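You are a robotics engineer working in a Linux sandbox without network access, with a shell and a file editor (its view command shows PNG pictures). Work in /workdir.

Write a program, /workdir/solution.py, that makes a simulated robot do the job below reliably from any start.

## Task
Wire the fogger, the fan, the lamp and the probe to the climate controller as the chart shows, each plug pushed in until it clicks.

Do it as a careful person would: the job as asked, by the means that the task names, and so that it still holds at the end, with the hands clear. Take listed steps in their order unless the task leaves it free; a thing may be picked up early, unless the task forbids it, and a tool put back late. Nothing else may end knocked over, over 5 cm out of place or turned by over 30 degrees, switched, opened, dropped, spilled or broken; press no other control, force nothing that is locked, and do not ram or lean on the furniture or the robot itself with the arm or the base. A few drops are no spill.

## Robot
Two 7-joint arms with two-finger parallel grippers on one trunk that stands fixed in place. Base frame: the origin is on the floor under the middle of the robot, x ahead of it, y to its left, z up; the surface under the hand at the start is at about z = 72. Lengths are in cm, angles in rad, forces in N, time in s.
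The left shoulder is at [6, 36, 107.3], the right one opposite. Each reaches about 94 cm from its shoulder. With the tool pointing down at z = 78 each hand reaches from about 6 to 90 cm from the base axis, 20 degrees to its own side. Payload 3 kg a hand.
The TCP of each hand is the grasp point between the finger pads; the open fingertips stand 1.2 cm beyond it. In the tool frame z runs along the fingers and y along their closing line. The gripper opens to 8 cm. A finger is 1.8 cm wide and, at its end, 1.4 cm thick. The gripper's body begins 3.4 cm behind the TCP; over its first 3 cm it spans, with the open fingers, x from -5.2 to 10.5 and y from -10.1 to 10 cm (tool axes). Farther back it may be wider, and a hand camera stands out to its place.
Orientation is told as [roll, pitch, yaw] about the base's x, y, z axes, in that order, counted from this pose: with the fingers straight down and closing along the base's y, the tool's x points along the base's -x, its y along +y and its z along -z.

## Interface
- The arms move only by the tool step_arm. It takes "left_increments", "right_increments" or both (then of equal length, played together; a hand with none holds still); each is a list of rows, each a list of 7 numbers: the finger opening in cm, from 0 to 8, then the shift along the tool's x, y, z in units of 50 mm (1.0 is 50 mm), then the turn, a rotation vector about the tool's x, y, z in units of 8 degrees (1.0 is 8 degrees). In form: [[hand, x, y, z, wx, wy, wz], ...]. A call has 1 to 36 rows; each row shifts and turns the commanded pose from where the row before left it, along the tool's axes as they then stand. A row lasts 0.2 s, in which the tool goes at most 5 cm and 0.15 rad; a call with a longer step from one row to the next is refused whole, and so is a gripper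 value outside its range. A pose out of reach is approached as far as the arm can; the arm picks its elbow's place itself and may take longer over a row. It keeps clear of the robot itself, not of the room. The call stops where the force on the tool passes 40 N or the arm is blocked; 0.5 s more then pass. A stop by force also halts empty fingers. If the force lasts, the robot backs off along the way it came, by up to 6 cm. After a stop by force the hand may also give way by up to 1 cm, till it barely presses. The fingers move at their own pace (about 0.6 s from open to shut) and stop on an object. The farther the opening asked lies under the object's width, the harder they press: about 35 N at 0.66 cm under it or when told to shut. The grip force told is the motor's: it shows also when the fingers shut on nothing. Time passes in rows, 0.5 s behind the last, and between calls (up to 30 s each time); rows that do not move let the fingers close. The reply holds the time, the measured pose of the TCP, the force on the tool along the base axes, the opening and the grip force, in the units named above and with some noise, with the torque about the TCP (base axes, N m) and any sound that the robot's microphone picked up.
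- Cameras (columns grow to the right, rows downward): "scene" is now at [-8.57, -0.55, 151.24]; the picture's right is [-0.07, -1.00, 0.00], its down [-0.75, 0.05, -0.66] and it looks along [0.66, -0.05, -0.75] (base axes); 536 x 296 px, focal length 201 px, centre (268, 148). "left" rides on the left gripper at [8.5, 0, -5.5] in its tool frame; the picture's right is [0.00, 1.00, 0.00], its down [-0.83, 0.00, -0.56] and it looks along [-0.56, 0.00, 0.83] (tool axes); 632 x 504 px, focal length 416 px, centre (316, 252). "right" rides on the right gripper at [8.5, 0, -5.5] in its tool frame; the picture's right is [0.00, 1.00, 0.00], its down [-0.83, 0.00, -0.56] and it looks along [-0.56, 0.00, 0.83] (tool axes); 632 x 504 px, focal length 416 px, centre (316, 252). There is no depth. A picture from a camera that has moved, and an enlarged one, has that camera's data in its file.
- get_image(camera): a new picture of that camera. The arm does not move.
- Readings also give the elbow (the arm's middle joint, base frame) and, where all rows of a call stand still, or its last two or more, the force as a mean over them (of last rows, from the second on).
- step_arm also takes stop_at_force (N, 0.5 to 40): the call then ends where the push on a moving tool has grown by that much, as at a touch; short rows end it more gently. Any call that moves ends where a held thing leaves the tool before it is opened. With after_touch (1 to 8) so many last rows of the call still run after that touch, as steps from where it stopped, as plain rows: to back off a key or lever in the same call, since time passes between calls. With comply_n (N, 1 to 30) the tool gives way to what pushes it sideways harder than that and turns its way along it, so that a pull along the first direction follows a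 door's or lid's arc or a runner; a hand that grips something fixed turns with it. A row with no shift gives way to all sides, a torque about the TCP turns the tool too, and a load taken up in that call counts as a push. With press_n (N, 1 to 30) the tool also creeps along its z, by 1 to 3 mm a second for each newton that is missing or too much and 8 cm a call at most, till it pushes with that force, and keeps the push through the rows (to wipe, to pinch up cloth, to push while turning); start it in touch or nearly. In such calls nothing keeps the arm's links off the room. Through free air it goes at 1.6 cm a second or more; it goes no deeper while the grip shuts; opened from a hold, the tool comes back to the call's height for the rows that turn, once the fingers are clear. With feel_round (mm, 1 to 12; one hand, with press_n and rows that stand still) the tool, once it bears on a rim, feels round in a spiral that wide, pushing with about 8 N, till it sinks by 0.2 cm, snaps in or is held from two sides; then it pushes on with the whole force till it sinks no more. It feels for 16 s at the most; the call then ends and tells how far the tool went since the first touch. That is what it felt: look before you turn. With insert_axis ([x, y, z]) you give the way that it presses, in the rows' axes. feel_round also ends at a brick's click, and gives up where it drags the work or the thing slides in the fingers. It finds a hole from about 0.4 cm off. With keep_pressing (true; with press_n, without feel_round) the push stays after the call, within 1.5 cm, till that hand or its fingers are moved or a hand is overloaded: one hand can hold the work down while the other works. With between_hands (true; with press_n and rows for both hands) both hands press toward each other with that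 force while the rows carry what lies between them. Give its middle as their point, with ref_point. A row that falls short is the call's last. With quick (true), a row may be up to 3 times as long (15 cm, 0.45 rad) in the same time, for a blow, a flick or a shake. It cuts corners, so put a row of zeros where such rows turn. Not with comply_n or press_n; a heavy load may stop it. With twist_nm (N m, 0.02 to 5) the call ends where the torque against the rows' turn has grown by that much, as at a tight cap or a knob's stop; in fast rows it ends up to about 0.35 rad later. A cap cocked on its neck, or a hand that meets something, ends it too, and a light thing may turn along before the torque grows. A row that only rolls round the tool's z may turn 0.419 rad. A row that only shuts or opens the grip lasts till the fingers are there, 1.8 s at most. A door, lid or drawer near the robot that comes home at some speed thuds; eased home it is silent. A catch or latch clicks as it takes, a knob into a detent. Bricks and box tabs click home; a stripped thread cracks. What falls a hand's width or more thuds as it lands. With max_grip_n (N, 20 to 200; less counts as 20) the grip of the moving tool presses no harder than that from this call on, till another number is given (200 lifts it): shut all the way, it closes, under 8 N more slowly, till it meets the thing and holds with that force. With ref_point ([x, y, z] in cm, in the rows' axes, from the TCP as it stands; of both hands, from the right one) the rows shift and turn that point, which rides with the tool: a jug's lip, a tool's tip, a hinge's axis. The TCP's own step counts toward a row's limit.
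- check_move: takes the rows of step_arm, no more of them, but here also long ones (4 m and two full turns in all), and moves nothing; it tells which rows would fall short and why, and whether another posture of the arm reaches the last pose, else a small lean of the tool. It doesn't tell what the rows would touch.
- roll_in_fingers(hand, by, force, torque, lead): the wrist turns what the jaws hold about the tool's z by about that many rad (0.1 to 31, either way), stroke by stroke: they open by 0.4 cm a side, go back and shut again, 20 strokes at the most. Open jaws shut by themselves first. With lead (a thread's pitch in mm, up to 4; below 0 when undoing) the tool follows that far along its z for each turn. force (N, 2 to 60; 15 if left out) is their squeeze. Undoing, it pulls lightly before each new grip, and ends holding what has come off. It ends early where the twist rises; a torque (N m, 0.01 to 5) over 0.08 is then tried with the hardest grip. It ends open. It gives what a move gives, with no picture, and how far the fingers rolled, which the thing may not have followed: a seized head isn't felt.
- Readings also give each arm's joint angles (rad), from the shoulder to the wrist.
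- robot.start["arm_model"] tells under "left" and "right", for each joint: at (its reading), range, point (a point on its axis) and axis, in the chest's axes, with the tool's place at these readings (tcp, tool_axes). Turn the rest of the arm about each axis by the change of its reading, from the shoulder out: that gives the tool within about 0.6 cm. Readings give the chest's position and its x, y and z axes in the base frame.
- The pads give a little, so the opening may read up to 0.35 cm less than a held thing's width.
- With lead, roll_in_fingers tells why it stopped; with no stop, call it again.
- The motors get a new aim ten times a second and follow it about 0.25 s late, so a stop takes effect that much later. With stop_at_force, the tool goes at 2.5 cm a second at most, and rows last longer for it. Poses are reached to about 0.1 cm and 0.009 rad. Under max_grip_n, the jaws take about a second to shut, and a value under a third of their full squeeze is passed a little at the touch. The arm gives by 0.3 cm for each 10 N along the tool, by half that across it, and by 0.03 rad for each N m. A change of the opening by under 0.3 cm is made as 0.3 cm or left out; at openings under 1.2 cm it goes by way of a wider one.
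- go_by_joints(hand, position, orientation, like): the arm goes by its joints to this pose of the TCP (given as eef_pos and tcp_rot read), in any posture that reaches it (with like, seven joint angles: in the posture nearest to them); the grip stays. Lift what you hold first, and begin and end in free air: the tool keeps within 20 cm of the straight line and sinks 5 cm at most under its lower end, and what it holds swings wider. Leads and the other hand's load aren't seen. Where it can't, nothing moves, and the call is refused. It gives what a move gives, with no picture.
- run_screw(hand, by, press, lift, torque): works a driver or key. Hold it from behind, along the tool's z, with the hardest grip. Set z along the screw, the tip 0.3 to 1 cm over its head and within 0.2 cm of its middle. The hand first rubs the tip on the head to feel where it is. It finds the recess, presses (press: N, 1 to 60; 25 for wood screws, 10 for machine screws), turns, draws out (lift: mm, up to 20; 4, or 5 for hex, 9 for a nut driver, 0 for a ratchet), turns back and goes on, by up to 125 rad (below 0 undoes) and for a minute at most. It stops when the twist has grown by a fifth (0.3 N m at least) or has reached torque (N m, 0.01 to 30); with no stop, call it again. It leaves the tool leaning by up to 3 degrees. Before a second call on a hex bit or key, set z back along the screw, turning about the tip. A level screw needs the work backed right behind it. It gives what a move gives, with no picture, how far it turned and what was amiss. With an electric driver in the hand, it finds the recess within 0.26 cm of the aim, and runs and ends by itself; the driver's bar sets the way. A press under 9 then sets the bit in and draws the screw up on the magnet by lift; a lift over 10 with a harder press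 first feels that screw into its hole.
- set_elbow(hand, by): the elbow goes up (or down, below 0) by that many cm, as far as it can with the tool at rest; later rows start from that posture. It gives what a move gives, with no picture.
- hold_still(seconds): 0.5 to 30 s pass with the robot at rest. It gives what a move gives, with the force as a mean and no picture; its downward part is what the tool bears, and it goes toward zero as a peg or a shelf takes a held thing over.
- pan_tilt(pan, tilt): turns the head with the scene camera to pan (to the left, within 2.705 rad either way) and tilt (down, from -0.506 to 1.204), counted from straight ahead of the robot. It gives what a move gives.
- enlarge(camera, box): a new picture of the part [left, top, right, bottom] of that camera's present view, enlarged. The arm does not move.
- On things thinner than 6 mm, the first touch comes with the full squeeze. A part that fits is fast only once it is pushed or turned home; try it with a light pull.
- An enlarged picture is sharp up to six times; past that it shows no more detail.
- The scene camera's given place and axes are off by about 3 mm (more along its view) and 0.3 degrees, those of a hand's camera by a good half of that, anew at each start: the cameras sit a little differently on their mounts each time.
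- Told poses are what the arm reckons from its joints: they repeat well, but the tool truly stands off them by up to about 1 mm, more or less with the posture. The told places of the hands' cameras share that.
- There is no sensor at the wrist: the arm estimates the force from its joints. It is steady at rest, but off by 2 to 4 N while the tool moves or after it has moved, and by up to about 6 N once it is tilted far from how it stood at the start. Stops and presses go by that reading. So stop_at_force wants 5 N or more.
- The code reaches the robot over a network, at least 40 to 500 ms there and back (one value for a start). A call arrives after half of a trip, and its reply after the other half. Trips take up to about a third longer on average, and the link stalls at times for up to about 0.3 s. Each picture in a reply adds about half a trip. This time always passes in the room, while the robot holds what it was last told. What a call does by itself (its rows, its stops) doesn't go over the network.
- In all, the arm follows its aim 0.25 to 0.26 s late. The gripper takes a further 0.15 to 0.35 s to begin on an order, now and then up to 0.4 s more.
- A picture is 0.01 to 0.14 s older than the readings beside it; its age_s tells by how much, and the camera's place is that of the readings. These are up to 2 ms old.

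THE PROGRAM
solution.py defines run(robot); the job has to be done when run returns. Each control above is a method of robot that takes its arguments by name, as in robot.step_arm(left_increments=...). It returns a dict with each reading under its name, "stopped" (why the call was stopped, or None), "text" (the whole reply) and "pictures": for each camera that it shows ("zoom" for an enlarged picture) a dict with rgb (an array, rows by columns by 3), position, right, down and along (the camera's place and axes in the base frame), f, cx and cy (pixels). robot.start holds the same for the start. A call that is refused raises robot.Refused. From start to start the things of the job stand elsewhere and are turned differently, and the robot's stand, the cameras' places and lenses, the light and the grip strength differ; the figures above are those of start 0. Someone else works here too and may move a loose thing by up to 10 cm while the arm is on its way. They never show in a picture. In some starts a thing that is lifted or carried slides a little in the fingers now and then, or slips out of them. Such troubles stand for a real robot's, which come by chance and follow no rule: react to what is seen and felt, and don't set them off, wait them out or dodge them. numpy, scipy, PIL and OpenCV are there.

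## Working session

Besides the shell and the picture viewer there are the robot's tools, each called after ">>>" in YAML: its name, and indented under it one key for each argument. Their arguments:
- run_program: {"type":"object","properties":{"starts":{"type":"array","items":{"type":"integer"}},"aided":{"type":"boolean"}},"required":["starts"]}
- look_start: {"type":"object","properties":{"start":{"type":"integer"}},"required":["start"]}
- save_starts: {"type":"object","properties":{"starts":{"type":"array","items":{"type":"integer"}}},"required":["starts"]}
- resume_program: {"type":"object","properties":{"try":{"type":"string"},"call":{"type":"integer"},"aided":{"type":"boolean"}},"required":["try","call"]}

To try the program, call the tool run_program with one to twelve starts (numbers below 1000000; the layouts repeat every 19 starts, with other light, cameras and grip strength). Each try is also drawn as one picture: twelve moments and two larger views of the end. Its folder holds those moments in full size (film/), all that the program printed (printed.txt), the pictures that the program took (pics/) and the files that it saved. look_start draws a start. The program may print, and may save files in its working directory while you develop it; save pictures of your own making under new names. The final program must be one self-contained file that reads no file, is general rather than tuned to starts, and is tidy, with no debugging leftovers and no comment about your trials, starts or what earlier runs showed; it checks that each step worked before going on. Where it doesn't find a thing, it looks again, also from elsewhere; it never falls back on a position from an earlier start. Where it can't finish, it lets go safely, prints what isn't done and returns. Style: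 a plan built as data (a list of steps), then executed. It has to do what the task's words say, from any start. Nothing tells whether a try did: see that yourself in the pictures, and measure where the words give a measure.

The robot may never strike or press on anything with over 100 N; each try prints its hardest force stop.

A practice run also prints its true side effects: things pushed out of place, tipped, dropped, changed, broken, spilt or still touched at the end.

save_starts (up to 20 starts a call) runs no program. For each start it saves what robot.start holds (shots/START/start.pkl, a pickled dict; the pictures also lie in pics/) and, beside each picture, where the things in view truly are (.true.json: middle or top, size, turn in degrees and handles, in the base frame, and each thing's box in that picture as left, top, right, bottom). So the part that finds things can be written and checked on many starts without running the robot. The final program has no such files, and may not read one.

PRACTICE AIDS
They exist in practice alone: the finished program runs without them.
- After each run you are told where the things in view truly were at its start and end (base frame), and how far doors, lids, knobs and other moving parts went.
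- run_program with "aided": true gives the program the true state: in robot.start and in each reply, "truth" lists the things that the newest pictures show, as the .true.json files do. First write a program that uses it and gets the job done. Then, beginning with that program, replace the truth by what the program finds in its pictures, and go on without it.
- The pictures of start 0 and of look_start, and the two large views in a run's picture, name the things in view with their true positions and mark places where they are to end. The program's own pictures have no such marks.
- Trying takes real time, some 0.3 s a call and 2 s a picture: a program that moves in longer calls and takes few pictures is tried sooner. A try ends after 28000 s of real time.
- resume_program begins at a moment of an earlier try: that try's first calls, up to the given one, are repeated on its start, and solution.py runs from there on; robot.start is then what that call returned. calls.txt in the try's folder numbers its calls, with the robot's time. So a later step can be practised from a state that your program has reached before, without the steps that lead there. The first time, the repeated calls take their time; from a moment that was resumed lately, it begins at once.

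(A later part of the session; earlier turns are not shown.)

```bash
cd /workdir; sed -n 420,900p dev/main.py
```

```text
                and self.clearance(heights, pose, finger_points(opening)) > -0.02)

    def foreign_distance(self, colour):
        """For each cell, the distance to the nearest lead of another colour."""
        taken = np.any([mask for name, mask in self.cords.items() if name != colour], axis=0)
        return cv2.distanceTransform((~taken).astype(np.uint8), cv2.DIST_L2, 3) * self.CELL


@dataclass
class Grasp:
    pose: np.ndarray
    opening: float
    straight: bool
    cost: float


def grasp_pose(plug, heading, tilt, back, lift):
    """The hand with the lowest edge of its fingertips `back` behind the plug's middle."""
    lead = 1.2 * np.sin(np.radians(tilt)) - 0.9 * np.cos(np.radians(tilt)) if tilt > 25 else 0.0
    x, y, _ = plug.along(-back) - lead * ahead(heading)
    return np.array([x, y, tip_depth(tilt) + lift, heading, 0.0, tilt])


def grasps(table, plug, hand):
    """Ways to take a lying plug, best first.  Only straight ones are fit for plugging it in."""
    side, distance = SIDE[hand], table.foreign_distance(plug.colour)
    options = [(True, PLUGGING_TILT, skew, 0, back) for skew in (0, 8, -8, 15, -15) for back in (0.75, 0.55)]
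    options += [(False, tilt, skew, flip, back) for tilt, flip, back in product((45, 20, 0), (0, 180), (0, 0.4, -0.4))
                for skew in (0, 15, -15, 25, -25, 35, -35, 45, -45, 55, -55, 65, -65)]
    found = []
    for straight, tilt, skew, flip, back in options:
        outward = 100 + wrap(side * (plug.heading + skew + flip) - 100)
        if not (0 <= outward <= 170 if tilt > 25 else -20 <= outward <= 215):
            continue
        low = grasp_pose(plug, side * outward, tilt, back, 0.12)
        if table.clearance(table.things, low, PALM) <= 0:
            continue
        opening = next((width for width in (2.5, 3.2, 4.0, 4.8, 5.6, 6.4)
                        if width > 2.2 + abs(skew) / 25 and table.admits(low, width)), None)
        if opening is None:
            continue
        jaws = low[:3] + block((-0.9, 0.9), (-opening / 2 - 1.4, opening / 2 + 1.4), (1.0, 1.2), 0.2) @ tool_axes(low).T
        jaws = jaws[jaws[:, 2] < CORD_HEIGHT + 0.1]
        crowded = distance[tuple(table.cells(jaws).T)].min() < 0.25
        cost = abs(skew) / 15 + 4 * (not straight) + 2 * bool(flip) + 1.5 * crowded + (45 - tilt) / 45
        cost += abs(back - 0.75 * straight)
        found.append(Grasp(shifted(low, UP * 0.38 * crowded), opening, straight, cost))
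    return sorted(found, key=lambda grasp: grasp.cost)


def rakes(table, plug):
    """Poses from which shut fingertips can draw the plug or its cord away from the faces."""
    cord = Table.places(table.cords[plug.colour])
    cord = cord[(np.linalg.norm(cord - plug.middle[:2], axis=1) < 35) & (cord[:, 0] < 0)]
    found = []
    for y in plug.middle[1] + np.arange(-30, 30, 0.5):
        lane = cord[np.abs(cord[:, 1] - y) < 1.6]
        if len(lane) < 40:
            continue
        distance = abs(y - plug.along(-1.6)[1])
        on_plug = distance < 1.3
        x = max(plug.middle[0], plug.along(-HALF_LENGTH)[0]) + HALF_WIDTH if on_plug else lane[:, 0].max()
        for gap in (0.9, 0.6, 0.35):
            lift = max(0.55, 1.45 - gap) if on_plug else 0.05
            pose = np.array([x + gap - 0.2, y, tip_depth(45) + lift, 0, 0, 45])
            if table.admits(pose, 0, table.fixed if on_plug else None):
                found.append((distance + 3 * (0.9 - gap), pose, 4.0 if on_plug else min(9.0, 4.5 + distance / 3)))
                break
    return [option[1:] for option in sorted(found, key=lambda option: option[0])]


def segment_distance(points, start, end):
    way = end - start
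    share = np.clip(((points - start) * way).sum(-1) / ((way * way).sum(-1) + 1e-9), 0, 1)
    return np.linalg.norm(points - start - share[..., None] * way, axis=-1)


def free_places(table, plug, hand, tether):
    """Spots in the open to lay a plug down, best first; tether is (anchor, length) or None."""
    side = SIDE[hand]
    span = (-8, 28) if hand == "left" else (-72, -32)
    spots = np.array(list(product(np.arange(-30, -15.5), np.arange(*span))), float)
    if tether:
        spots = spots[np.linalg.norm(spots - tether[0], axis=1) < tether[1]]
    distance = table.foreign_distance(plug.colour)
    room = np.min([distance[tuple(table.cells(spots + [0, side * y]).T)] for y in (-1.5, 0, 2)], axis=0)
    cost = 0.15 * np.linalg.norm(spots - plug.middle[:2], axis=1) + 3 * np.clip(3.2 - room, 0, None)
    trail = plug.middle[:2] - [3, side * 22]
    for other in table.plugs:
        if other.colour != plug.colour:
            cost += 2 * np.clip(3.5 - segment_distance(other.middle[:2], spots, trail), 0, None)
            cost += np.clip(4.5 - segment_distance(other.middle[:2], spots - [0, side * 8], spots + [0, side * 8]), 0, None)
    return spots[np.argsort(cost)]


# -------------------------------------------------------------------------------------- robot

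class Rig:
    """The robot's arms and hand cameras, in the bench frame."""

    def __init__(self, robot):
        self.robot, self.state = robot, robot.start
        self.origin, self.axes = np.array([0.0, 0.0, TABLE_Z]), np.eye(3)
        self.headings = {hand: 180.0 * side for hand, side in SIDE.items()}
        self.openings = {hand: 8.0 for hand in SIDE}
        self.bench_known = False

    def set_bench(self, origin, heading):
        self.origin, self.axes = np.r_[origin, TABLE_Z], turn(heading)
        self.bench_known = True

    def call(self, name, **arguments):
        try:
            reply = getattr(self.robot, name)(**arguments)
        except self.robot.Refused as refusal:
            raise Setback(f"{name} was refused: {refusal}")
        if "left_eef_pos" in reply:
            self.state = reply
            for hand in SIDE:
                self.headings[hand] = self.pose(hand)[3]
        return reply

    def pose(self, hand):
        axes = self.axes.T @ Rotation.from_euler("xyz", self.state[hand + "_tcp_rot"]).as_matrix() @ turn(180)
        return np.r_[(self.state[hand + "_eef_pos"] - self.origin) @ self.axes, angles(axes, self.headings[hand])]

    def width(self, hand):
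        return self.state[hand + "_gripper_width"]

    def in_base(self, point):
        return self.origin + self.axes @ point

    def rows(self, hand, poses):
        rows, last = [], self.pose(hand)
        for pose in poses:
            axes = tool_axes(last)
            twist = Rotation.from_matrix(axes.T @ tool_axes(pose)).as_rotvec(degrees=True)
            rows.append(np.r_[self.openings[hand], (pose[:3] - last[:3]) @ axes / 5, twist / 8].tolist())
            last = pose
        return rows

    def route(self, hand, waypoints, step, swing=7.0):
        waypoints = [self.pose(hand), *waypoints]
        return [pose for start, end in zip(waypoints, waypoints[1:]) for pose in between(start, end, step, swing)]

    def can_reach(self, hand, *waypoints):
        rows = self.rows(hand, self.route(hand, waypoints, 10.0, 25.0))
        return "every row is in reach" in self.call("check_move", **{hand + "_increments": rows[:36]})["text"]

    def move(self, hand, *waypoints, step=3.0, touch=None):
        """Go through the waypoints.  With touch (N), stop at that force and return True."""
        poses = self.route(hand, waypoints, step)
        extra = {"stop_at_force": touch} if touch else {}
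        while poses:
            count = 4 if self.elbow_room(hand) < 26 else 16
            part, poses = poses[:count], poses[count:]
            reply = self.call("step_arm", **{hand + "_increments": self.rows(hand, part)}, **extra)
            if reply["stopped"]:
                if touch and "as much as was asked" in reply["stopped"]:
                    return True
                raise Setback(f"the {hand} arm was stopped: {reply['stopped']}")
            miss = self.pose(hand) - part[-1]
            if np.linalg.norm(miss[:3]) > 1.0 or np.abs(miss[3:]).max() > 5:
                raise Setback(f"the {hand} arm fell short of its pose")
            if self.elbow_room(hand) < 15:
                self.raise_elbow(hand)
                raise Setback(f"the {hand} elbow came near the wall")
        return False

    def settle(self, hand, pose):
        for _ in range(2):
            if np.linalg.norm(self.pose(hand)[:3] - pose[:3]) > 0.07:
                self.move(hand, pose)

    def elbow_room(self, hand):
        if not self.bench_known:
            return np.inf
        return (self.state[hand + "_elbow"] - self.origin) @ self.axes[:, 1] - SIDE_WALL_Y

    def raise_elbow(self, hand):
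        if abs(self.state[hand + "_joint angles"][2]) > 0.35:
            self.call("set_elbow", hand=hand, by=20)

    def grip(self, hand, opening):
        self.openings[hand] = opening
        self.call("step_arm", **{hand + "_increments": [[opening, 0, 0, 0, 0, 0, 0]] * 2})

    def press(self, hand, way, force, spiral=None):
        """Push along a way, feeling for the hole if spiral (mm) is given.  True if it clicks."""
        extra = {"feel_round": spiral} if spiral else {}
        reply = self.call("step_arm", **{hand + "_increments": [[0, 0, 0, 0, 0, 0, 0]] * 10}, press_n=force,
                          insert_axis=(way @ tool_axes(self.pose(hand))).tolist(), **extra)
        return clicked(reply)

    def look(self, hand):
        return View(self.call("get_image", camera=hand)["pictures"][hand], self.origin, self.axes)

    def look_at(self, hand, view, point, radius):
        """An enlarged picture around a point, from where the view was taken."""
        height, width = view.rgb.shape[:2]
        half = np.array([width / height, 1]) * min(radius * view.scale(point), height / 2)
        centre = np.clip(view.project(point), half, [width, height] - half)
        box = [int(round(edge)) for edge in np.r_[centre - half, centre + half]]
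        return View(self.call("enlarge", camera=hand, box=box)["pictures"]["zoom"], self.origin, self.axes)


def clicked(reply):
    heard = [line for line in reply["text"].splitlines() if line.startswith("heard")]
    return any(sound in line for line in heard for sound in ("snap", "click"))


# ---------------------------------------------------------------------------------------- job

class Job:
    def __init__(self, robot):
        self.rig = Rig(robot)
        self.ends = [End(colour, hand, socket) for colour, port, device in CHART
                     for hand, socket in (("left", port), ("right", device)) if socket]
        self.held = {hand: None for hand in SIDE}
        self.table = Table()

    def plan(self):
        return [(self.find_bench,),
                (self.make_room, "left"),
                (self.make_room, "right"),
                *[(self.connect, end) for end in self.ends],
                (self.inspect,)]

    @property
    def seated(self):
        return [end for end in self.ends if end.seated]

    # -- looking

    def find_bench(self):
        """Find the row of sockets, which fixes the bench frame."""
        rig, rings = self.rig, []
        for x, y, z in ((50, 0, 26), (44, 0, 32), (48, 10, 30), (48, -10, 30)):
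            for hand, middle in (("left", 24), ("right", -30)):
                rig.move(hand, np.array([x, middle + y, z, 180 * SIDE[hand], 0, -10]))
                rings += socket_rings(rig.look(hand))
            row = fit_row(rings)
            if row:
                rig.set_bench(*row)
                for hand in SIDE:
                    self.withdraw(hand)
                return
        raise Setback("the sockets were not found")

    def lookout(self, hand, shift=(0, 0, 0)):
        """The pose from which a hand looks down on its half of the table, clear of everything."""
        y = 3 if hand == "left" else -49
        return shifted(np.array([-17.0, y, 31, 90 * SIDE[hand], 0, 34]), shift)

    def survey(self, hand, shift=(0, 0, 0)):
        self.rig.openings[hand] = 8.0
        self.rig.move(hand, self.lookout(hand, shift))
        view = self.rig.look(hand)
        plugs = [plug for colour in view.masks for plug in lying_plugs(view, colour)
                 if not any(end.colour == colour and np.linalg.norm(
                     view.at_height(view.project(end.home.middle), HALF_WIDTH) - plug.middle) < 2.5
                            for end in self.seated)]
        self.table = Table(plugs, Table.cords_in(view), self.seated)

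    def on_table(self, end):
        side = SIDE[end.hand]
        plugs = [plug for plug in self.table.plugs if plug.colour == end.colour]
        best = max((plug.quality for plug in plugs), default=0)
        return max((plug for plug in plugs if plug.quality > 0.6 * best),
                   key=lambda plug: side * plug.middle[1], default=None)

    def locate(self, end):
        side = SIDE[end.hand]
        for shift in ((0, 0, 0), (5, -8 * side, -4), (-4, 12 * side, 2), (-8, -10 * side, 6), (6, 8 * side, -6)):
            self.survey(end.hand, shift)
            plug = self.on_table(end)
            if plug:
                return plug
        raise Setback(f"{end} is not to be seen")

    def measure_held(self, hand, view=None):
        """Renew the pose of the held plug in the tool's axes."""
        rig, held = self.rig, self.held[hand]
        if rig.width(hand) < 0.9:
            raise Setback("the plug has slipped out")
        pose = rig.pose(hand)
        guess = held.carried(pose[:3], tool_axes(pose))
        view = rig.look_at(hand, view or rig.look(hand), guess.middle, 2.6)
        plug = fit_plug(view, guess, (0.6, 0.3, 0.4, 0.5, 10, 6))
        if plug.quality < 0.6:
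            plug = max((fit_plug(view, Plug(guess.colour, guess.along(shift), guess.axes @ turn(skew, 0, tilt)),
                                 (0.6, 0.3, 0.6, 0.5, 15, 15))
                        for shift, skew, tilt in product((-0.6, 0, 0.6), (-20, 0, 20), (-15, 0, 15))),
                       key=lambda plug: plug.quality)
        if plug.quality < 0.4:
            raise Setback("the plug is not to be seen in the fingers")
        self.held[hand] = plug.relative(pose[:3], tool_axes(pose))

    def is_home(self, end, view):
        """Whether the plug sits against its socket's face."""
        plug = fit_plug(view, end.home, (0.6, 0.4, 0.05, 15, 2, 3))
        return plug.quality > 0.4 and likeness(view, plug) > 0.5 and np.linalg.norm(plug.middle - end.home.middle) < 0.55

    # -- moving

    def travel(self, hand, goal, step=3.0, touch=None):
        """Go to a pose by the lowest way that is clear of the devices and within reach."""
        rig, start = self.rig, self.rig.pose(hand)
        routes = [[goal]]
        for rise, back in ((0, 4), (0, 8), (6, 0), (6, 6), (14, 0), (20, 0)):
            z = max(start[2], goal[2], min(start[2], goal[2]) + rise)
            routes.append([np.r_[min(pose[0], max(start[0], goal[0]) - back), pose[1], z, pose[3:]]
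                           for pose in (start, goal)] + [goal])
        for route in routes:
            poses = rig.route(hand, route, 1.0)
            if all(self.table.admits(pose, rig.width(hand), self.table.fixed) for pose in poses) \
                    and rig.can_reach(hand, *route):
                if rig.move(hand, *route, step=step, touch=touch):
                    raise Setback("the lead is caught")
                return
        raise Setback(f"there is no clear way for the {hand} hand")

    def withdraw(self, hand):
        """Take the empty hand up and back to its lookout."""
        rig, goal = self.rig, self.lookout(hand)
        pose = rig.pose(hand)
        if pose[2] < 9:
            rig.move(hand, shifted(pose, UP * (9 - pose[2])), step=1.5)
        self.travel(hand, goal)
        rig.raise_elbow(hand)

    def recover(self, hand):
        """Lay down whatever the hand holds and clear it."""
        rig = self.rig
        pose = rig.pose(hand)
        if self.held[hand] and rig.width(hand) > 0.2:
            if abs(wrap(pose[3])) < 25 and pose[0] > -9:
                rig.move(hand, shifted(pose, [-9 - pose[0], 0, 0]), step=1.0, touch=30)
                pose = rig.pose(hand)
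            rig.move(hand, np.r_[pose[:2], tip_depth(pose[5]) + 0.3, pose[3], 0, pose[5]], step=1.0, touch=6)
        if self.held[hand]:
            rig.grip(hand, min(8.0, max(rig.width(hand), 1.4) + 1.2))
        self.held[hand] = None
        self.withdraw(hand)

    # -- handling plugs

    def pick(self, end, plug, grasp):
        """Take a lying plug and lift it."""
        rig, hand = self.rig, end.hand
        rig.openings[hand] = grasp.opening
        self.travel(hand, shifted(grasp.pose, UP * 7))
        seen = min(lying_plugs(rig.look(hand), end.colour), default=None,
                   key=lambda other: np.linalg.norm(other.middle - plug.middle))
        if seen is None or np.linalg.norm(seen.middle - plug.middle) > 1.0 or abs(wrap(seen.heading - plug.heading)) > 20:
            raise Setback(f"{end} is no longer where it was")
        pose = shifted(grasp.pose, (seen.middle - plug.middle) * [1, 1, 0])
        pose[3] += np.clip(wrap(seen.heading - plug.heading), -5, 5) * grasp.straight
        rig.move(hand, shifted(pose, UP * 1.8), step=1.3)
        if rig.move(hand, pose, step=0.5, touch=6) and rig.pose(hand)[2] > pose[2] + 0.5:
            raise Setback(f"the fingers met something beside {end}")
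        pose = rig.pose(hand)
        self.held[hand] = seen.relative(pose[:3], tool_axes(pose))
        rig.grip(hand, 0.0)
        if rig.width(hand) < 1.6:
            along = np.sign(seen.axes[:, 0] @ ahead(pose[3])) * ahead(pose[3])
            middle = pose[:3] * [1, 1, 0] + along * ((seen.middle - pose[:3]) @ along) + UP * HALF_WIDTH
            aligned = Plug(end.colour, middle, turn(np.degrees(np.arctan2(along[1], along[0]))))
            self.held[hand] = aligned.relative(pose[:3], tool_axes(pose))
        if not 1.0 < rig.width(hand) < 3.6:
            raise Setback(f"the fingers missed {end}")
        rig.move(hand, shifted(pose, UP * 4.5), step=1.2)
        self.measure_held(hand)

    def fit_to_plug_in(self, hand):
        """Whether the plug sits squarely in the fingers and stands out far enough."""
        plug = self.held[hand].carried(np.zeros(3), turn(0, 0, PLUGGING_TILT) @ FLIP)
        skew, _, tilt = angles(plug.axes)
        return (self.rig.width(hand) < 1.55 and abs(skew) < 6 and -7 < tilt < 4
                and 2.0 < plug.along(HALF_LENGTH)[0] < 3.3 and plug.middle[2] > -1.65)

    def tether(self, end):
        """The point that the lead's other end is fixed to and how far the plug may go from it."""
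        others = [other for other in self.ends if other.colour == end.colour and other is not end]
        if not others:
            return PROBE_OUTLET, PROBE_TETHER
        if others[0].seated:
            y = SOCKET_Y[others[0].socket]
            return np.array([-4.0, y]), abs(y - SOCKET_Y[end.socket]) + 6
        return None

    def lay_down(self, end, plug):
        """Lay the held plug in the open, pointing outward, and let go."""
        rig, hand, side = self.rig, end.hand, SIDE[end.hand]
        pose = rig.pose(hand)
        held = self.held[hand].carried(np.zeros(3), tool_axes(pose))
        swing = wrap(85 * side - held.heading)
        heading = side * np.clip(100 + wrap(side * (pose[3] + swing) - 100), 20, 165 if pose[5] > 25 else 210)
        offset = turn(heading - pose[3]) @ held.middle
        opening = min(8.0, rig.width(hand) + 1.3)
        rest = Table([other for other in self.table.plugs if other is not plug], None, self.seated)
        for spot in free_places(self.table, plug, hand, self.tether(end))[:150]:
            goal = np.r_[spot - offset[:2], max(HALF_WIDTH - offset[2], tip_depth(pose[5]) + 0.1), heading, 0, pose[5]]
            if rest.admits(goal, opening) and rig.can_reach(hand, shifted(goal, UP * 4), goal):
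                break
        else:
            raise Setback(f"there is no room to lay down {end}")
        self.travel(hand, shifted(goal, UP * 4), step=1.8, touch=14 if self.tether(end) else None)
        rig.move(hand, shifted(goal, UP * 1.2), step=1.0)
        rig.move(hand, goal, step=0.5, touch=6)
        rig.grip(hand, opening)
        self.held[hand] = None
        self.withdraw(hand)

    def rake(self, end, plug):
        """Draw a plug that is too near the faces to be gripped out with shut fingertips."""
        rig, hand = self.rig, end.hand
        for pose, pull in rakes(self.table, plug)[:12]:
            above, drawn = shifted(pose, UP * 3), shifted(pose, [-pull, 0, 0])
            if rig.can_reach(hand, shifted(above, [-4, 0, 3]), above, pose, drawn):
                break
        else:
            raise Setback(f"{end} cannot be got at")
        rig.openings[hand] = 0.0
        self.travel(hand, shifted(above, [-2, 0, 0]))
        rig.move(hand, above, step=0.5, touch=6)
        pose[0] = min(pose[0], rig.pose(hand)[0])
        rig.move(hand, pose, step=0.5, touch=5)
        pose = rig.pose(hand)
        rig.move(hand, shifted(pose, [-pull, 0, 0]), step=0.5, touch=14)
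        self.withdraw(hand)

    def best_grasp(self, end, plug):
        for grasp in grasps(self.table, plug, end.hand)[:10]:
            if self.rig.can_reach(end.hand, shifted(grasp.pose, UP * 7), grasp.pose):
                return grasp
        return None

    def in_the_way(self, end, plug):
        """Whether the leads that go in before this plug would cover it or bar the hand from it."""
        earlier = self.ends[:self.ends.index(end)]
        for colour in {other.colour for other in earlier} - {end.colour}:
            ys = [SOCKET_Y[other.socket] for other in earlier if other.colour == colour]
            if plug.middle[0] > -14.5 and min(ys) - 4 < plug.middle[1] < max(ys) + 4:
                return True
        later = Table([plug], self.table.cords, earlier)
        return not any(grasp.straight for grasp in grasps(later, plug, end.hand))

    def make_room(self, hand):
        """Move the plugs that lie close to the devices into the open, the outermost first."""
        ends = [end for end in self.ends if end.hand == hand]
        tries = {end: 0 for end in ends}
        while True:
            self.survey(hand)
            lying = [(end, self.on_table(end)) for end in ends if tries[end] < 4]
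            lying = [(end, plug) for end, plug in lying if plug and self.in_the_way(end, plug)]
            if not lying:
                return
            end, plug = min(lying, key=lambda pair: pair[1].middle[0])
            tries[end] += 1
            self.attempt(hand, self.move_out, end, plug)

    def move_out(self, end, plug):
        grasp = self.best_grasp(end, plug)
        if grasp:
            self.pick(end, plug, grasp)
            self.lay_down(end, plug)
        else:
            self.rake(end, plug)

    def plugging_pose(self, end, socket, gap, roll):
        """The hand's pose that puts the held pin in line with the socket, its tip a gap before it."""
        held = self.held[end.hand]
        level = turn(0, 0, PLUGGING_TILT) @ FLIP
        skew, _, tilt = angles(level @ held.axes)
        pose = np.array([0, 0, 0, -skew, roll, PLUGGING_TILT - tilt])
        return shifted(pose, socket - [gap, 0, 0] - tool_axes(pose) @ held.tip)

    def choose_roll(self, end, socket):
        """The pin is round: rolling the hand about it keeps the wrist off its stop and the elbow in."""
        side = SIDE[end.hand]
```

```bash
cd /workdir; sed -n 900,1100p dev/main.py; cat tmp/t1.py tmp/surv.py tmp/show.py
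```

```text
        side = SIDE[end.hand]
        out = side * self.rig.in_base(socket)[1]
        for roll in (0, 8) if out < 22 else (15, 8, 0) if out < 43 else (0, -8, 8, -15):
            stand, near, home = (self.plugging_pose(end, socket, gap, side * roll) for gap in (4.5, 0.5, -1.5))
            if self.rig.can_reach(end.hand, shifted(stand, UP * 2), near, home):
                return side * roll
        raise Setback(f"the {end.socket} socket is out of reach")

    def plug_in(self, end, plug):
        """Carry the held plug to its socket and push it in till it clicks."""
        rig, hand = self.rig, end.hand
        socket = end.home.along(HALF_LENGTH)
        roll = self.choose_roll(end, socket)
        for spiral in (3, 5, 7):
            stand = shifted(self.plugging_pose(end, socket, 4.5, roll), UP * 2)
            self.travel(hand, stand, step=1.8, touch=14 if self.tether(end) else None)
            view = rig.look(hand)
            ring, quality = fit_ring(rig.look_at(hand, view, socket, 1.8), socket)
            if quality > 0.5 and np.linalg.norm(ring - end.home.along(HALF_LENGTH)) < 1.2:
                socket = ring
            self.measure_held(hand, view)
            if not self.fit_to_plug_in(hand):
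                return self.lay_down(end, plug)
            near = self.plugging_pose(end, socket, 0.5, roll)
            rig.move(hand, shifted(near, [-1, 0, 0]), near, step=1.0)
            rig.settle(hand, near)
            click = rig.press(hand, ahead(0), 22, spiral)
            if not click and rig.pose(hand)[0] - near[0] > 0.8:
                click = rig.press(hand, ahead(0), 30)
            if click:
                return self.let_go(end)
            rig.move(hand, shifted(rig.pose(hand), [-3, 0, 0]), step=0.7)
        raise Setback(f"{end} did not click")

    def let_go(self, end):
        """Leave a plug that has clicked, and see that it stays."""
        rig, hand = self.rig, end.hand
        rig.grip(hand, 2.6)
        self.held[hand] = None
        pose = rig.pose(hand)
        rig.move(hand, shifted(pose, [-1, 0, 2.5]), shifted(pose, [-4.5, 0, 7]), step=1.3)
        end.seated = self.is_home(end, rig.look(hand))
        self.withdraw(hand)

    def connect(self, end):
        for _ in range(10):
            if end.seated:
                return
            self.attempt(end.hand, self.try_connecting, end)

    def try_connecting(self, end):
        plug = self.locate(end)
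        grasp = self.best_grasp(end, plug)
        if grasp is None:
            return self.rake(end, plug)
        self.pick(end, plug, grasp)
        if self.fit_to_plug_in(end.hand):
            self.plug_in(end, plug)
        else:
            self.lay_down(end, plug)

    def inspect(self):
        """Look at every plug once more and put back any that has come out."""
        for _ in range(3):
            for hand in SIDE:
                self.rig.openings[hand] = 8.0
                self.rig.move(hand, self.lookout(hand))
                view = self.rig.look(hand)
                for end in self.ends:
                    if end.hand == hand and end.seated:
                        end.seated = self.is_home(end, self.rig.look_at(hand, view, end.home.middle, 4))
            if len(self.seated) == len(self.ends):
                return
            for end in self.ends:
                self.connect(end)

    def attempt(self, hand, action, *arguments):
        try:
            action(*arguments)
        except Setback as setback:
            print("Trying again:", setback)
            self.recover(hand)


def run(robot):
    job = Job(robot)
    try:
        for step, *arguments in job.plan():
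            step(*arguments)
    except Setback as setback:
        print("Giving up:", setback)
    for end in job.ends:
        if not end.seated:
            print(f"Not done: {end} is not plugged in.")
import sys,time; sys.path.insert(0,'tmp'); sys.path.insert(0,'dev')
from surv import *
import main as M
rows={}
for i in range(19):
    S=survey(i);o=np.array([0,0,72.]);t=time.time()
    R=M.socket_rings(M.View(S['L1'],o,np.eye(3)))+M.socket_rings(M.View(S['R1'],o,np.eye(3)))
    org,h=M.fit_row(R);rows[i]=(org,h);o=np.r_[org,72];A=M.turn(h)
    T=[x for x in truth(i) if 'plug' in x['name']];out=[]
    for tag in('L0','R0'):
        v=M.View(S[tag],o,A)
        for c in v.masks:
            for p in M.lying_plugs(v,c):
                X=o+A@p.middle;m=[x for x in T if x['name'].startswith(c) and np.linalg.norm(X-x['centre'])<2]
                if m: out.append('%s %.2f %.1f %d'%(c[0],p.quality,np.linalg.norm((X-m[0]['centre'])[:2]),M.wrap(p.heading+h-90-m[0]['yaw'])))
                else: out.append('%s? %.2f %s'%(c[0],p.quality,X[:2].round()))
    print(i,len(R),org.round(1),'%.1f'%h,'|'.join(out),'%.1fs'%(time.time()-t))
pickle.dump(rows,open('tmp/rows.pkl','wb'))
import pickle,numpy as np,cv2,json,glob
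def survey(i):
    f=glob.glob(f'/workdir/runs/00[45]_start{i}/log.pkl')[0]
    return {t:p for t,c,p,r in pickle.load(open(f,'rb'))}
def truth(i):
    T={}
    for c in ('scene','left','right'):
        for t in json.load(open(f'/workdir/shots/{i}/pics/000_{c}.true.json'))['things']:
            T[(t['name'],tuple(t['centre']))]=t
    return list(T.values())
import pickle,sys,cv2,numpy as np
L=pickle.load(open(sys.argv[1],'rb'))
tags=sys.argv[3:] 
ims=[]
for e in L:
    tag,cam,p=e[:3]
    if tags and not any(tag==t or (t.endswith('*') and tag.startswith(t[:-1])) for t in tags): continue
    ims.append((tag,p['rgb']))
n=2 if len(ims)<=4 else 3 if len(ims)<=9 else 4
w=min(632,1400//n);h=w*504//632
out=[]
for tag,im in ims:
    im=np.ascontiguousarray(cv2.resize(np.ascontiguousarray(im),(w,h),interpolation=cv2.INTER_AREA))
    cv2.putText(im,tag,(5,20),0,0.6,(255,0,0),2); out.append(im)
while len(out)%n: out.append(out[0]*0)
cv2.imwrite(sys.argv[2],np.vstack([np.hstack(out[i:i+n]) for i in range(0,len(out),n)])[...,::-1])
```

```bash
cd /workdir; cat dev/lib0.py dev/lib1.py dev/kin.py; ls runs/006_start17 runs/006_start17/* | head -50; nproc; free -g
```

```text
import numpy as np, cv2, pickle, time, os
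from scipy.spatial.transform import Rotation as Rot
R0 = np.diag([-1.0, 1.0, -1.0])
D = np.pi / 180
def rpy2R(r): return Rot.from_euler('xyz', r).as_matrix() @ R0
def R2rpy(R): return Rot.from_matrix(R @ R0).as_euler('xyz')
def ori(yaw, pitch=0.0):
    "pitch about tool y (deg), then yaw about base z (deg)"
    return Rot.from_euler('z', yaw * D).as_matrix() @ R0 @ Rot.from_euler('y', pitch * D).as_matrix()
class Bot:
    def __init__(s, robot):
        s.r = robot; s.last = robot.start; s.grip = {'left': 8.0, 'right': 8.0}; s.log = []
    def pose(s, h): return np.array(s.last[h + '_eef_pos'], float), rpy2R(s.last[h + '_tcp_rot'])
    def rows(s, h, p, R, g=None, step=4.0, turn=0.14, frm=None):
        p0, Ra = frm or s.pose(h)
        g = s.grip[h] if g is None else g
        rv = Rot.from_matrix(Ra.T @ R).as_rotvec()
        n = max(1, int(np.ceil(max(np.linalg.norm(p - p0) / step, np.linalg.norm(rv) / turn))))
        out = []
        for i in range(n):
            Ri = Ra @ Rot.from_rotvec(rv * i / n).as_matrix()
            out.append([g] + list(Ri.T @ (p - p0) / n / 5.0) + list(rv / n / (8 * D)))
        return [[float(v) for v in r] for r in out]
    def call(s, name, **kw):
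        t = time.time()
        r = getattr(s.r, name)(**kw)
        if 'left_eef_pos' in r: s.last = r
        s.dt = time.time() - t
        return r
    def move(s, h, p, R, g=None, step=4.0, turn=0.14, hold=0, **kw):
        p = np.array(p, float)
        if g is not None: s.grip[h] = g
        rows = s.rows(h, p, R, g, step, turn) + [[s.grip[h], 0, 0, 0, 0, 0, 0]] * hold
        while rows:
            r = s.call('step_arm', **{h + '_increments': rows[:36]}, **kw); rows = rows[36:]
            if r['stopped']: break
        q, Q = s.pose(h)
        print(h, 'to', np.round(p, 2), 'at', q, 'ang err %.3f' % np.linalg.norm(Rot.from_matrix(Q.T @ R).as_rotvec()), 'F', r[h + '_force'], 'w', r[h + '_gripper_width'], r['stopped'], 'pics', list(r.get('pictures', {})), 'j', r[h + '_joint angles'], 't', r['t'], 'real %.1f' % s.dt)
        return r
    def snap(s, cam, tag):
        r = s.call('get_image', camera=cam)
        s.log.append((tag, cam, r['pictures'][cam], {k: v for k, v in s.last.items() if k != 'pictures'}))
        return r['pictures'][cam]
    def zoom(s, cam, box, tag):
        r = s.call('enlarge', camera=cam, box=box)
        s.log.append((tag, cam, r['pictures']['zoom'], {k: v for k, v in s.last.items() if k != 'pictures'}))
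        return r['pictures']['zoom']
    def save(s):
        pickle.dump(s.log, open('log.pkl', 'wb'))
def head(phi, th): return ori(phi - 180, th)
class Arm:
    def __init__(s, b, h):
        s.b, s.h = b, h; s.phi = 180.0 if h == 'left' else -180.0; s.th = 0.0
    def go(s, p, phi=None, th=None, g=None, step=4.0, hold=0, quiet=False, **kw):
        b, h = s.b, s.h
        phi = s.phi if phi is None else phi; th = s.th if th is None else th
        p = np.array(p, float)
        if g is not None: b.grip[h] = g
        p0, Ra = b.pose(h)
        n = max(1, int(np.ceil(max(np.linalg.norm(p - p0) / step, np.hypot(phi - s.phi, th - s.th) / 7.5))))
        rows = []; cur = (p0, Ra)
        for i in range(1, n + 1):
            t = i / n
            nxt = (p0 + (p - p0) * t, head(s.phi + (phi - s.phi) * t, s.th + (th - s.th) * t))
            rows += b.rows(h, nxt[0], nxt[1], frm=cur, step=4.9, turn=0.149); cur = nxt
        rows += [[b.grip[h], 0, 0, 0, 0, 0, 0]] * hold
        s.phi, s.th = phi, th
        while rows:
            r = b.call('step_arm', **{h + '_increments': rows[:36]}, **kw); rows = rows[36:]
            if r['stopped']: break
        q, Q = b.pose(h)
        if not quiet or r['stopped']:
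            print(h[0], 'to', np.round(p, 2), 'err', np.round(q - p, 2), '%.3f' % np.linalg.norm(Rot.from_matrix(Q.T @ cur[1]).as_rotvec()), 'F', r[h + '_force'], 'w', r[h + '_gripper_width'], r[h + '_gripper_force'], bool(r['stopped']), 'j', np.round(r[h + '_joint angles'], 1), 't', r['t'], 'real %.1f' % b.dt, r[h + '_elbow'], extra(r))
        return r
    def p(s): return s.b.pose(s.h)[0]
KNOWN = ('t:', 'left_', 'right_', 'chest', 'head pan', 'left joints', 'right joints')
def extra(r): return ' | '.join(l for l in r['text'].split('\n') if not l.startswith(KNOWN + ('stopped',)))
def plugs(r, colour): return [t for t in r['truth'] if t['name'] == colour + ' plug']
def unit(phi): return np.array([np.cos(phi * D), np.sin(phi * D), 0.0])
UP = np.array([0, 0, 1.0])
import numpy as np, pickle
from scipy.spatial.transform import Rotation as Rot
exec(open('/workdir/dev/lib0.py').read()); exec(open('/workdir/dev/lib1.py').read())
S = pickle.load(open('/workdir/shots/0/start.pkl', 'rb'))
def rod(a, t):
    K = np.array([[0, -a[2], a[1]], [a[2], 0, -a[0]], [-a[1], a[0], 0]])
    return np.eye(3) + np.sin(t) * K + (1 - np.cos(t)) * K @ K
class Kin:
    def __init__(s, h):
        m = S['arm_model'][h]; s.at = np.array(m['at']); s.lo, s.hi = np.array(m['range']).T
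        s.pt = np.array(m['point']) + [0, 0, 107.3]; s.ax = np.array(m['axis']); s.ax /= np.linalg.norm(s.ax, axis=1)[:, None]
        s.tcp = np.array(m['tcp']) + [0, 0, 107.3]; s.R = np.array(m['tool_axes']).T
    def fk(s, q):
        R = np.eye(3); t = np.zeros(3); P = []; A = []
        for i in range(7):
            P.append(R @ s.pt[i] + t); A.append(R @ s.ax[i])
            Q = rod(s.ax[i], q[i] - s.at[i]); t = R @ (s.pt[i] - Q @ s.pt[i]) + t; R = R @ Q
        return R @ s.tcp + t, R @ s.R, np.array(P), np.array(A)
    def ik(s, p, R, q, it=40, fix=None):
        q = q.copy()
        for _ in range(it):
            x, Q, P, A = s.fk(q)
            e = np.r_[(p - x) / 30, Rot.from_matrix(R @ Q.T).as_rotvec()]
            if np.linalg.norm(e) < 1e-4: return q
            J = np.vstack([np.cross(A, x - P).T / 30, A.T])
            if fix is not None: J[:, fix] = 0
            dq = J.T @ np.linalg.solve(J @ J.T + 1e-4 * np.eye(6), e)
            q += dq * min(1, 0.4 / np.abs(dq).max())
        return None
if __name__ == '__main__':
    K = Kin('left')
    for th in (45, 38):
      for p in ([52, 20, 77], [61, 5, 77], [61, 22, 77], [61, 40, 77], [61, 56, 77], [71, 5, 77], [71, 22, 77], [71, 40, 77], [71, 56, 77]):
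        print(th, p)
        for name, q0 in (('plain', [0, .6, 0, 2, 0, -.2, -3.1]), ('flip', [0, .6, 0, 2, -2.8, .4, -.3])):
            out = []
            for j3 in (-1, -.5, 0, .5, 1):
                q = np.array(q0, float); q[2] = j3; q[0] = -j3 * .8
                q = K.ik(np.array(p, float), head(0, th), q, fix=2)
                if q is None: out.append('none'); continue
                P = K.fk(q)[2]
                out.append('%s%.1f,%.2f,%.1f w%.0f' % (' ' if (q > K.lo).all() and (q < K.hi).all() else '!', q[4], q[5], q[6], P[4][2] - 72))
            print('   %-5s' % name, ' | '.join(out))
runs/006_start17/calls.txt
runs/006_start17/film.png
runs/006_start17/log.pkl
runs/006_start17/printed.txt
runs/006_start17/solution.py

runs/006_start17:
calls.txt
film
film.png
log.pkl
pics
printed.txt
solution.py

runs/006_start17/film:
00_0s.png
01_5s.png
02_5s.png
03_11s.png
04_11s.png
05_16s.png
06_16s.png
07_21s.png
08_21s.png
09_29s.png
10_29s.png
11_34s.png

runs/006_start17/pics:
000_left.json
000_left.png
000_right.json
000_right.png
000_scene.json
000_scene.png
002_left.json
002_left.png
005_left.json
005_left.png
006_zoom.json
006_zoom.png
008_left.json
008_left.png
013_left.json
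013_left.png
015_left.json
015_left.png
017_zoom.json
017_zoom.png
2
               total        used        free      shared  buff/cache   available
Mem:               3           0           3           0           0           3
Swap:              0           0           0
```

View /workdir/start0/pics/000_scene.png

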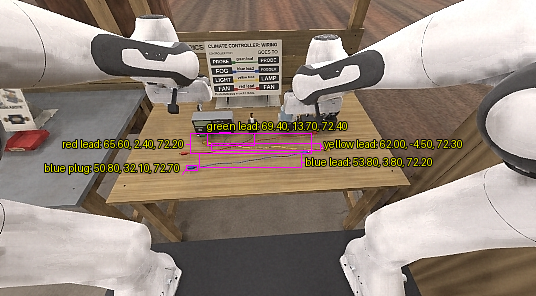

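```bash
cd /workdir; python3 tmp/show.py runs/006_start17/log.pkl tmp/a.png; cat runs/006_start17/printed.txt | cut -c1-330; cat dev/e3.py
```

```text
<class 'list'>
l to [50.94 33.2  85.6 ] err [-0.03 -0.06 -0.06] 0.004 F [-0.4, 1.1, 1.0] w 2.95 0.0 None j [ 0.3  0.3  0.   2.4 -1.   1.  -0.6] t 3.5 real 2.2 
l to [50.94 33.2  76.6 ] err [ 0.04 -0.01  0.03] 0.002 F [-1.2, 2.3, 0.9] w 2.95 0.0 None j [ 0.3  0.5  0.   2.3 -1.1  0.9 -0.4] t 5.5 real 1.0 
l to [50.94 33.2  73.6 ] err [ 0.04 -0.03  0.03] 0.001 F [-0.9, 0.9, 1.1] w 2.95 0.1 None j [ 0.3  0.6 -0.   2.3 -1.1  0.9 -0.4] t 8.6 real 1.4 
l to [50.98 33.17 73.03] err [-0.01  0.    0.47] 0.002 F [-0.6, 1.0, 1.1] w 2.95 0.2 stopped in row 3 (left hand): the force on the tool changed by as much as was asked; the commanded pose now lies on the row's line, as far along as the tool got j [ 0.3  0.6 -0.   2.3 -1.1  0.9 -0.4] t 10.6 real 0.9 stopped in row 3 (left hand):
l to [50.94 33.2  73.6 ] err [-0.06 -0.04  0.02] 0.002 F [1.4, 2.3, 2.3] w 2.95 0.0 None j [ 0.3  0.6 -0.   2.3 -1.1  0.9 -0.4] t 11.6 real 0.7 
l to [50.94 33.2  73.6 ] err [ 0.03  0.06 -0.01] 0.002 F [-1.0, 1.8, 2.0] w 1.33 32.7 None j [ 0.3  0.6 -0.   2.3 -1.1  0.9 -0.4] t 13.2 real 1.6 
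l to [50.94 33.2  79.6 ] err [-0.04  0.11 -0.07] 0.006 F [-0.5, 2.1, 0.8] w 1.33 31.4 None j [ 0.3  0.4  0.   2.4 -1.1  0.9 -0.5] t 15.4 real 3.4 
l to [58.5 20.8 79.9] err [ 0.01 -0.05  0.05] 0.004 F [-0.1, -1.1, 1.9] w 1.33 32.0 None j [ 0.2  0.5  0.1  2.2 -2.6  0.4 -0.4] t 19.7 real 8.1 
l to [58.5 20.8 76.9] err [0.02 0.02 0.03] 0.006 F [-0.1, -1.1, 2.7] w 1.33 32.1 None j [ 0.2  0.5  0.1  2.2 -2.6  0.4 -0.3] t 21.5 real 2.4 
[{'name': 'blue plug', 'centre': [59.3, 20.8, 76.0], 'size': [1.4, 1.4, 5.0], 'yaw': -89.0, 'tilt': 90, 'foot_top_z': [75.3, 76.7]}, {'name': 'blue plug', 'centre': [47.3, -23.9, 72.7], 'size': [1.4, 1.4, 5.0], 'yaw': 172.0, 'tilt': 90, 'foot_top_z': [72.0, 73.4]}]
l to [64.  20.8 76.9] err [-0.04 -0.02 -0.05] 0.005 F [0.4, -1.4, 1.5] w 1.33 32.3 None j [ 0.2  0.6  0.   2.  -2.6  0.3 -0.4] t 24.0 real 3.1 
[66.14, 20.57, 76.98] [-0.4, -0.9, 3.7] 1.33 28.8 9.92491865158081 stopped in row 10 (left hand): it sank and bears again, or is held from two sides; the commanded pose is now the measured one the left tool went since the first touch: [0.64, 0.01, 0.09] | heard: snap | stopped in row 10 (left hand): it sank and bears again, or i
[{'name': 'blue plug', 'centre': [67.0, 20.5, 76.0], 'size': [1.4, 1.4, 5.0], 'yaw': -91.0, 'tilt': 91, 'foot_top_z': [75.3, 76.7]}, {'name': 'blue plug', 'centre': [47.3, -23.9, 72.7], 'size': [1.4, 1.4, 5.0], 'yaw': 174.0, 'tilt': 90, 'foot_top_z': [72.0, 73.4]}]
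l to [66.14 20.57 76.98] err [-0.02 -0.02  0.04] 0.007 F [-0.4, -0.1, 1.8] w 2.62 0.0 None j [ 0.2  0.7  0.   1.9 -2.6  0.3 -0.4] t 31.5 real 1.8 
l to [62.12 20.55 83.02] err [-0.01  0.04 -0.15] 0.005 F [0.6, -0.5, 1.6] w 2.62 0.0 None j [ 0.2  0.5  0.   2.1 -2.5  0.3 -0.5] t 32.7 real 0.7 
[{'name': 'blue plug', 'centre': [66.9, 20.5, 76.0], 'size': [1.4, 1.4, 5.0], 'yaw': -91.0, 'tilt': 91, 'foot_top_z': [75.2, 76.7]}, {'name': 'blue plug', 'centre': [47.3, -23.9, 72.7], 'size': [1.4, 1.4, 5.0], 'yaw': 174.0, 'tilt': 90, 'foot_top_z': [72.0, 73.4]}]
def run(robot):
    b = Bot(robot); A = Arm(b, 'left')
    print(type(robot.start['truth']))
    c = np.array([51.0, 34.1, 72.7]); phi = 86.0
    tcp = c - 0.9 * unit(phi); tcp[2] = 73.6
    A.go(tcp + 12 * UP, phi, 45, g=3.0); b.snap('left', 'hi')
    A.go(tcp + 3 * UP); b.snap('left', 'pre'); b.zoom('left', [190, 150, 442, 420], 'prez')
    A.go(tcp, step=1, stop_at_force=8); b.snap('left', 'down')
    A.go(A.p() - UP * 0.6, step=0.2, stop_at_force=6)
    A.go(tcp)
    A.go(tcp, g=0, hold=3); b.snap('left', 'grip')
    A.go(tcp + 6 * UP, step=2); b.snap('left', 'lift'); b.zoom('left', [190, 210, 442, 480], 'liftz')
    S = np.array([68.6, 20.8, 76.0])
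    A.go([58.5, 20.8, 76.9 + 3], 0, step=2); b.snap('left', 'st')
    A.go([58.5, 20.8, 76.9], 0, step=2); b.snap('left', 'st2')
    r = b.call('get_image', camera='left'); print(plugs(r, 'blue'))
    A.go([64.0, 20.8, 76.9], 0, step=2); b.snap('left', 'near')
    ax = list(b.pose('left')[1].T @ unit(0))
    r = b.call('step_arm', left_increments=[[0, 0, 0, 0, 0, 0, 0]] * 10, press_n=20, insert_axis=ax, feel_round=4)
    print(r['left_eef_pos'], r['left_force'], r['left_gripper_width'], r['t'], b.dt, r['stopped'], extra(r))
    b.snap('left', 'in')
    r = b.call('get_image', camera='left'); print(plugs(r, 'blue'))
    A.go(A.p(), g=2.6, hold=3)
    A.go(A.p() + [-4, 0, 6]); b.snap('left', 'after')
    r = b.call('get_image', camera='left'); print(plugs(r, 'blue'))
    b.save()
```

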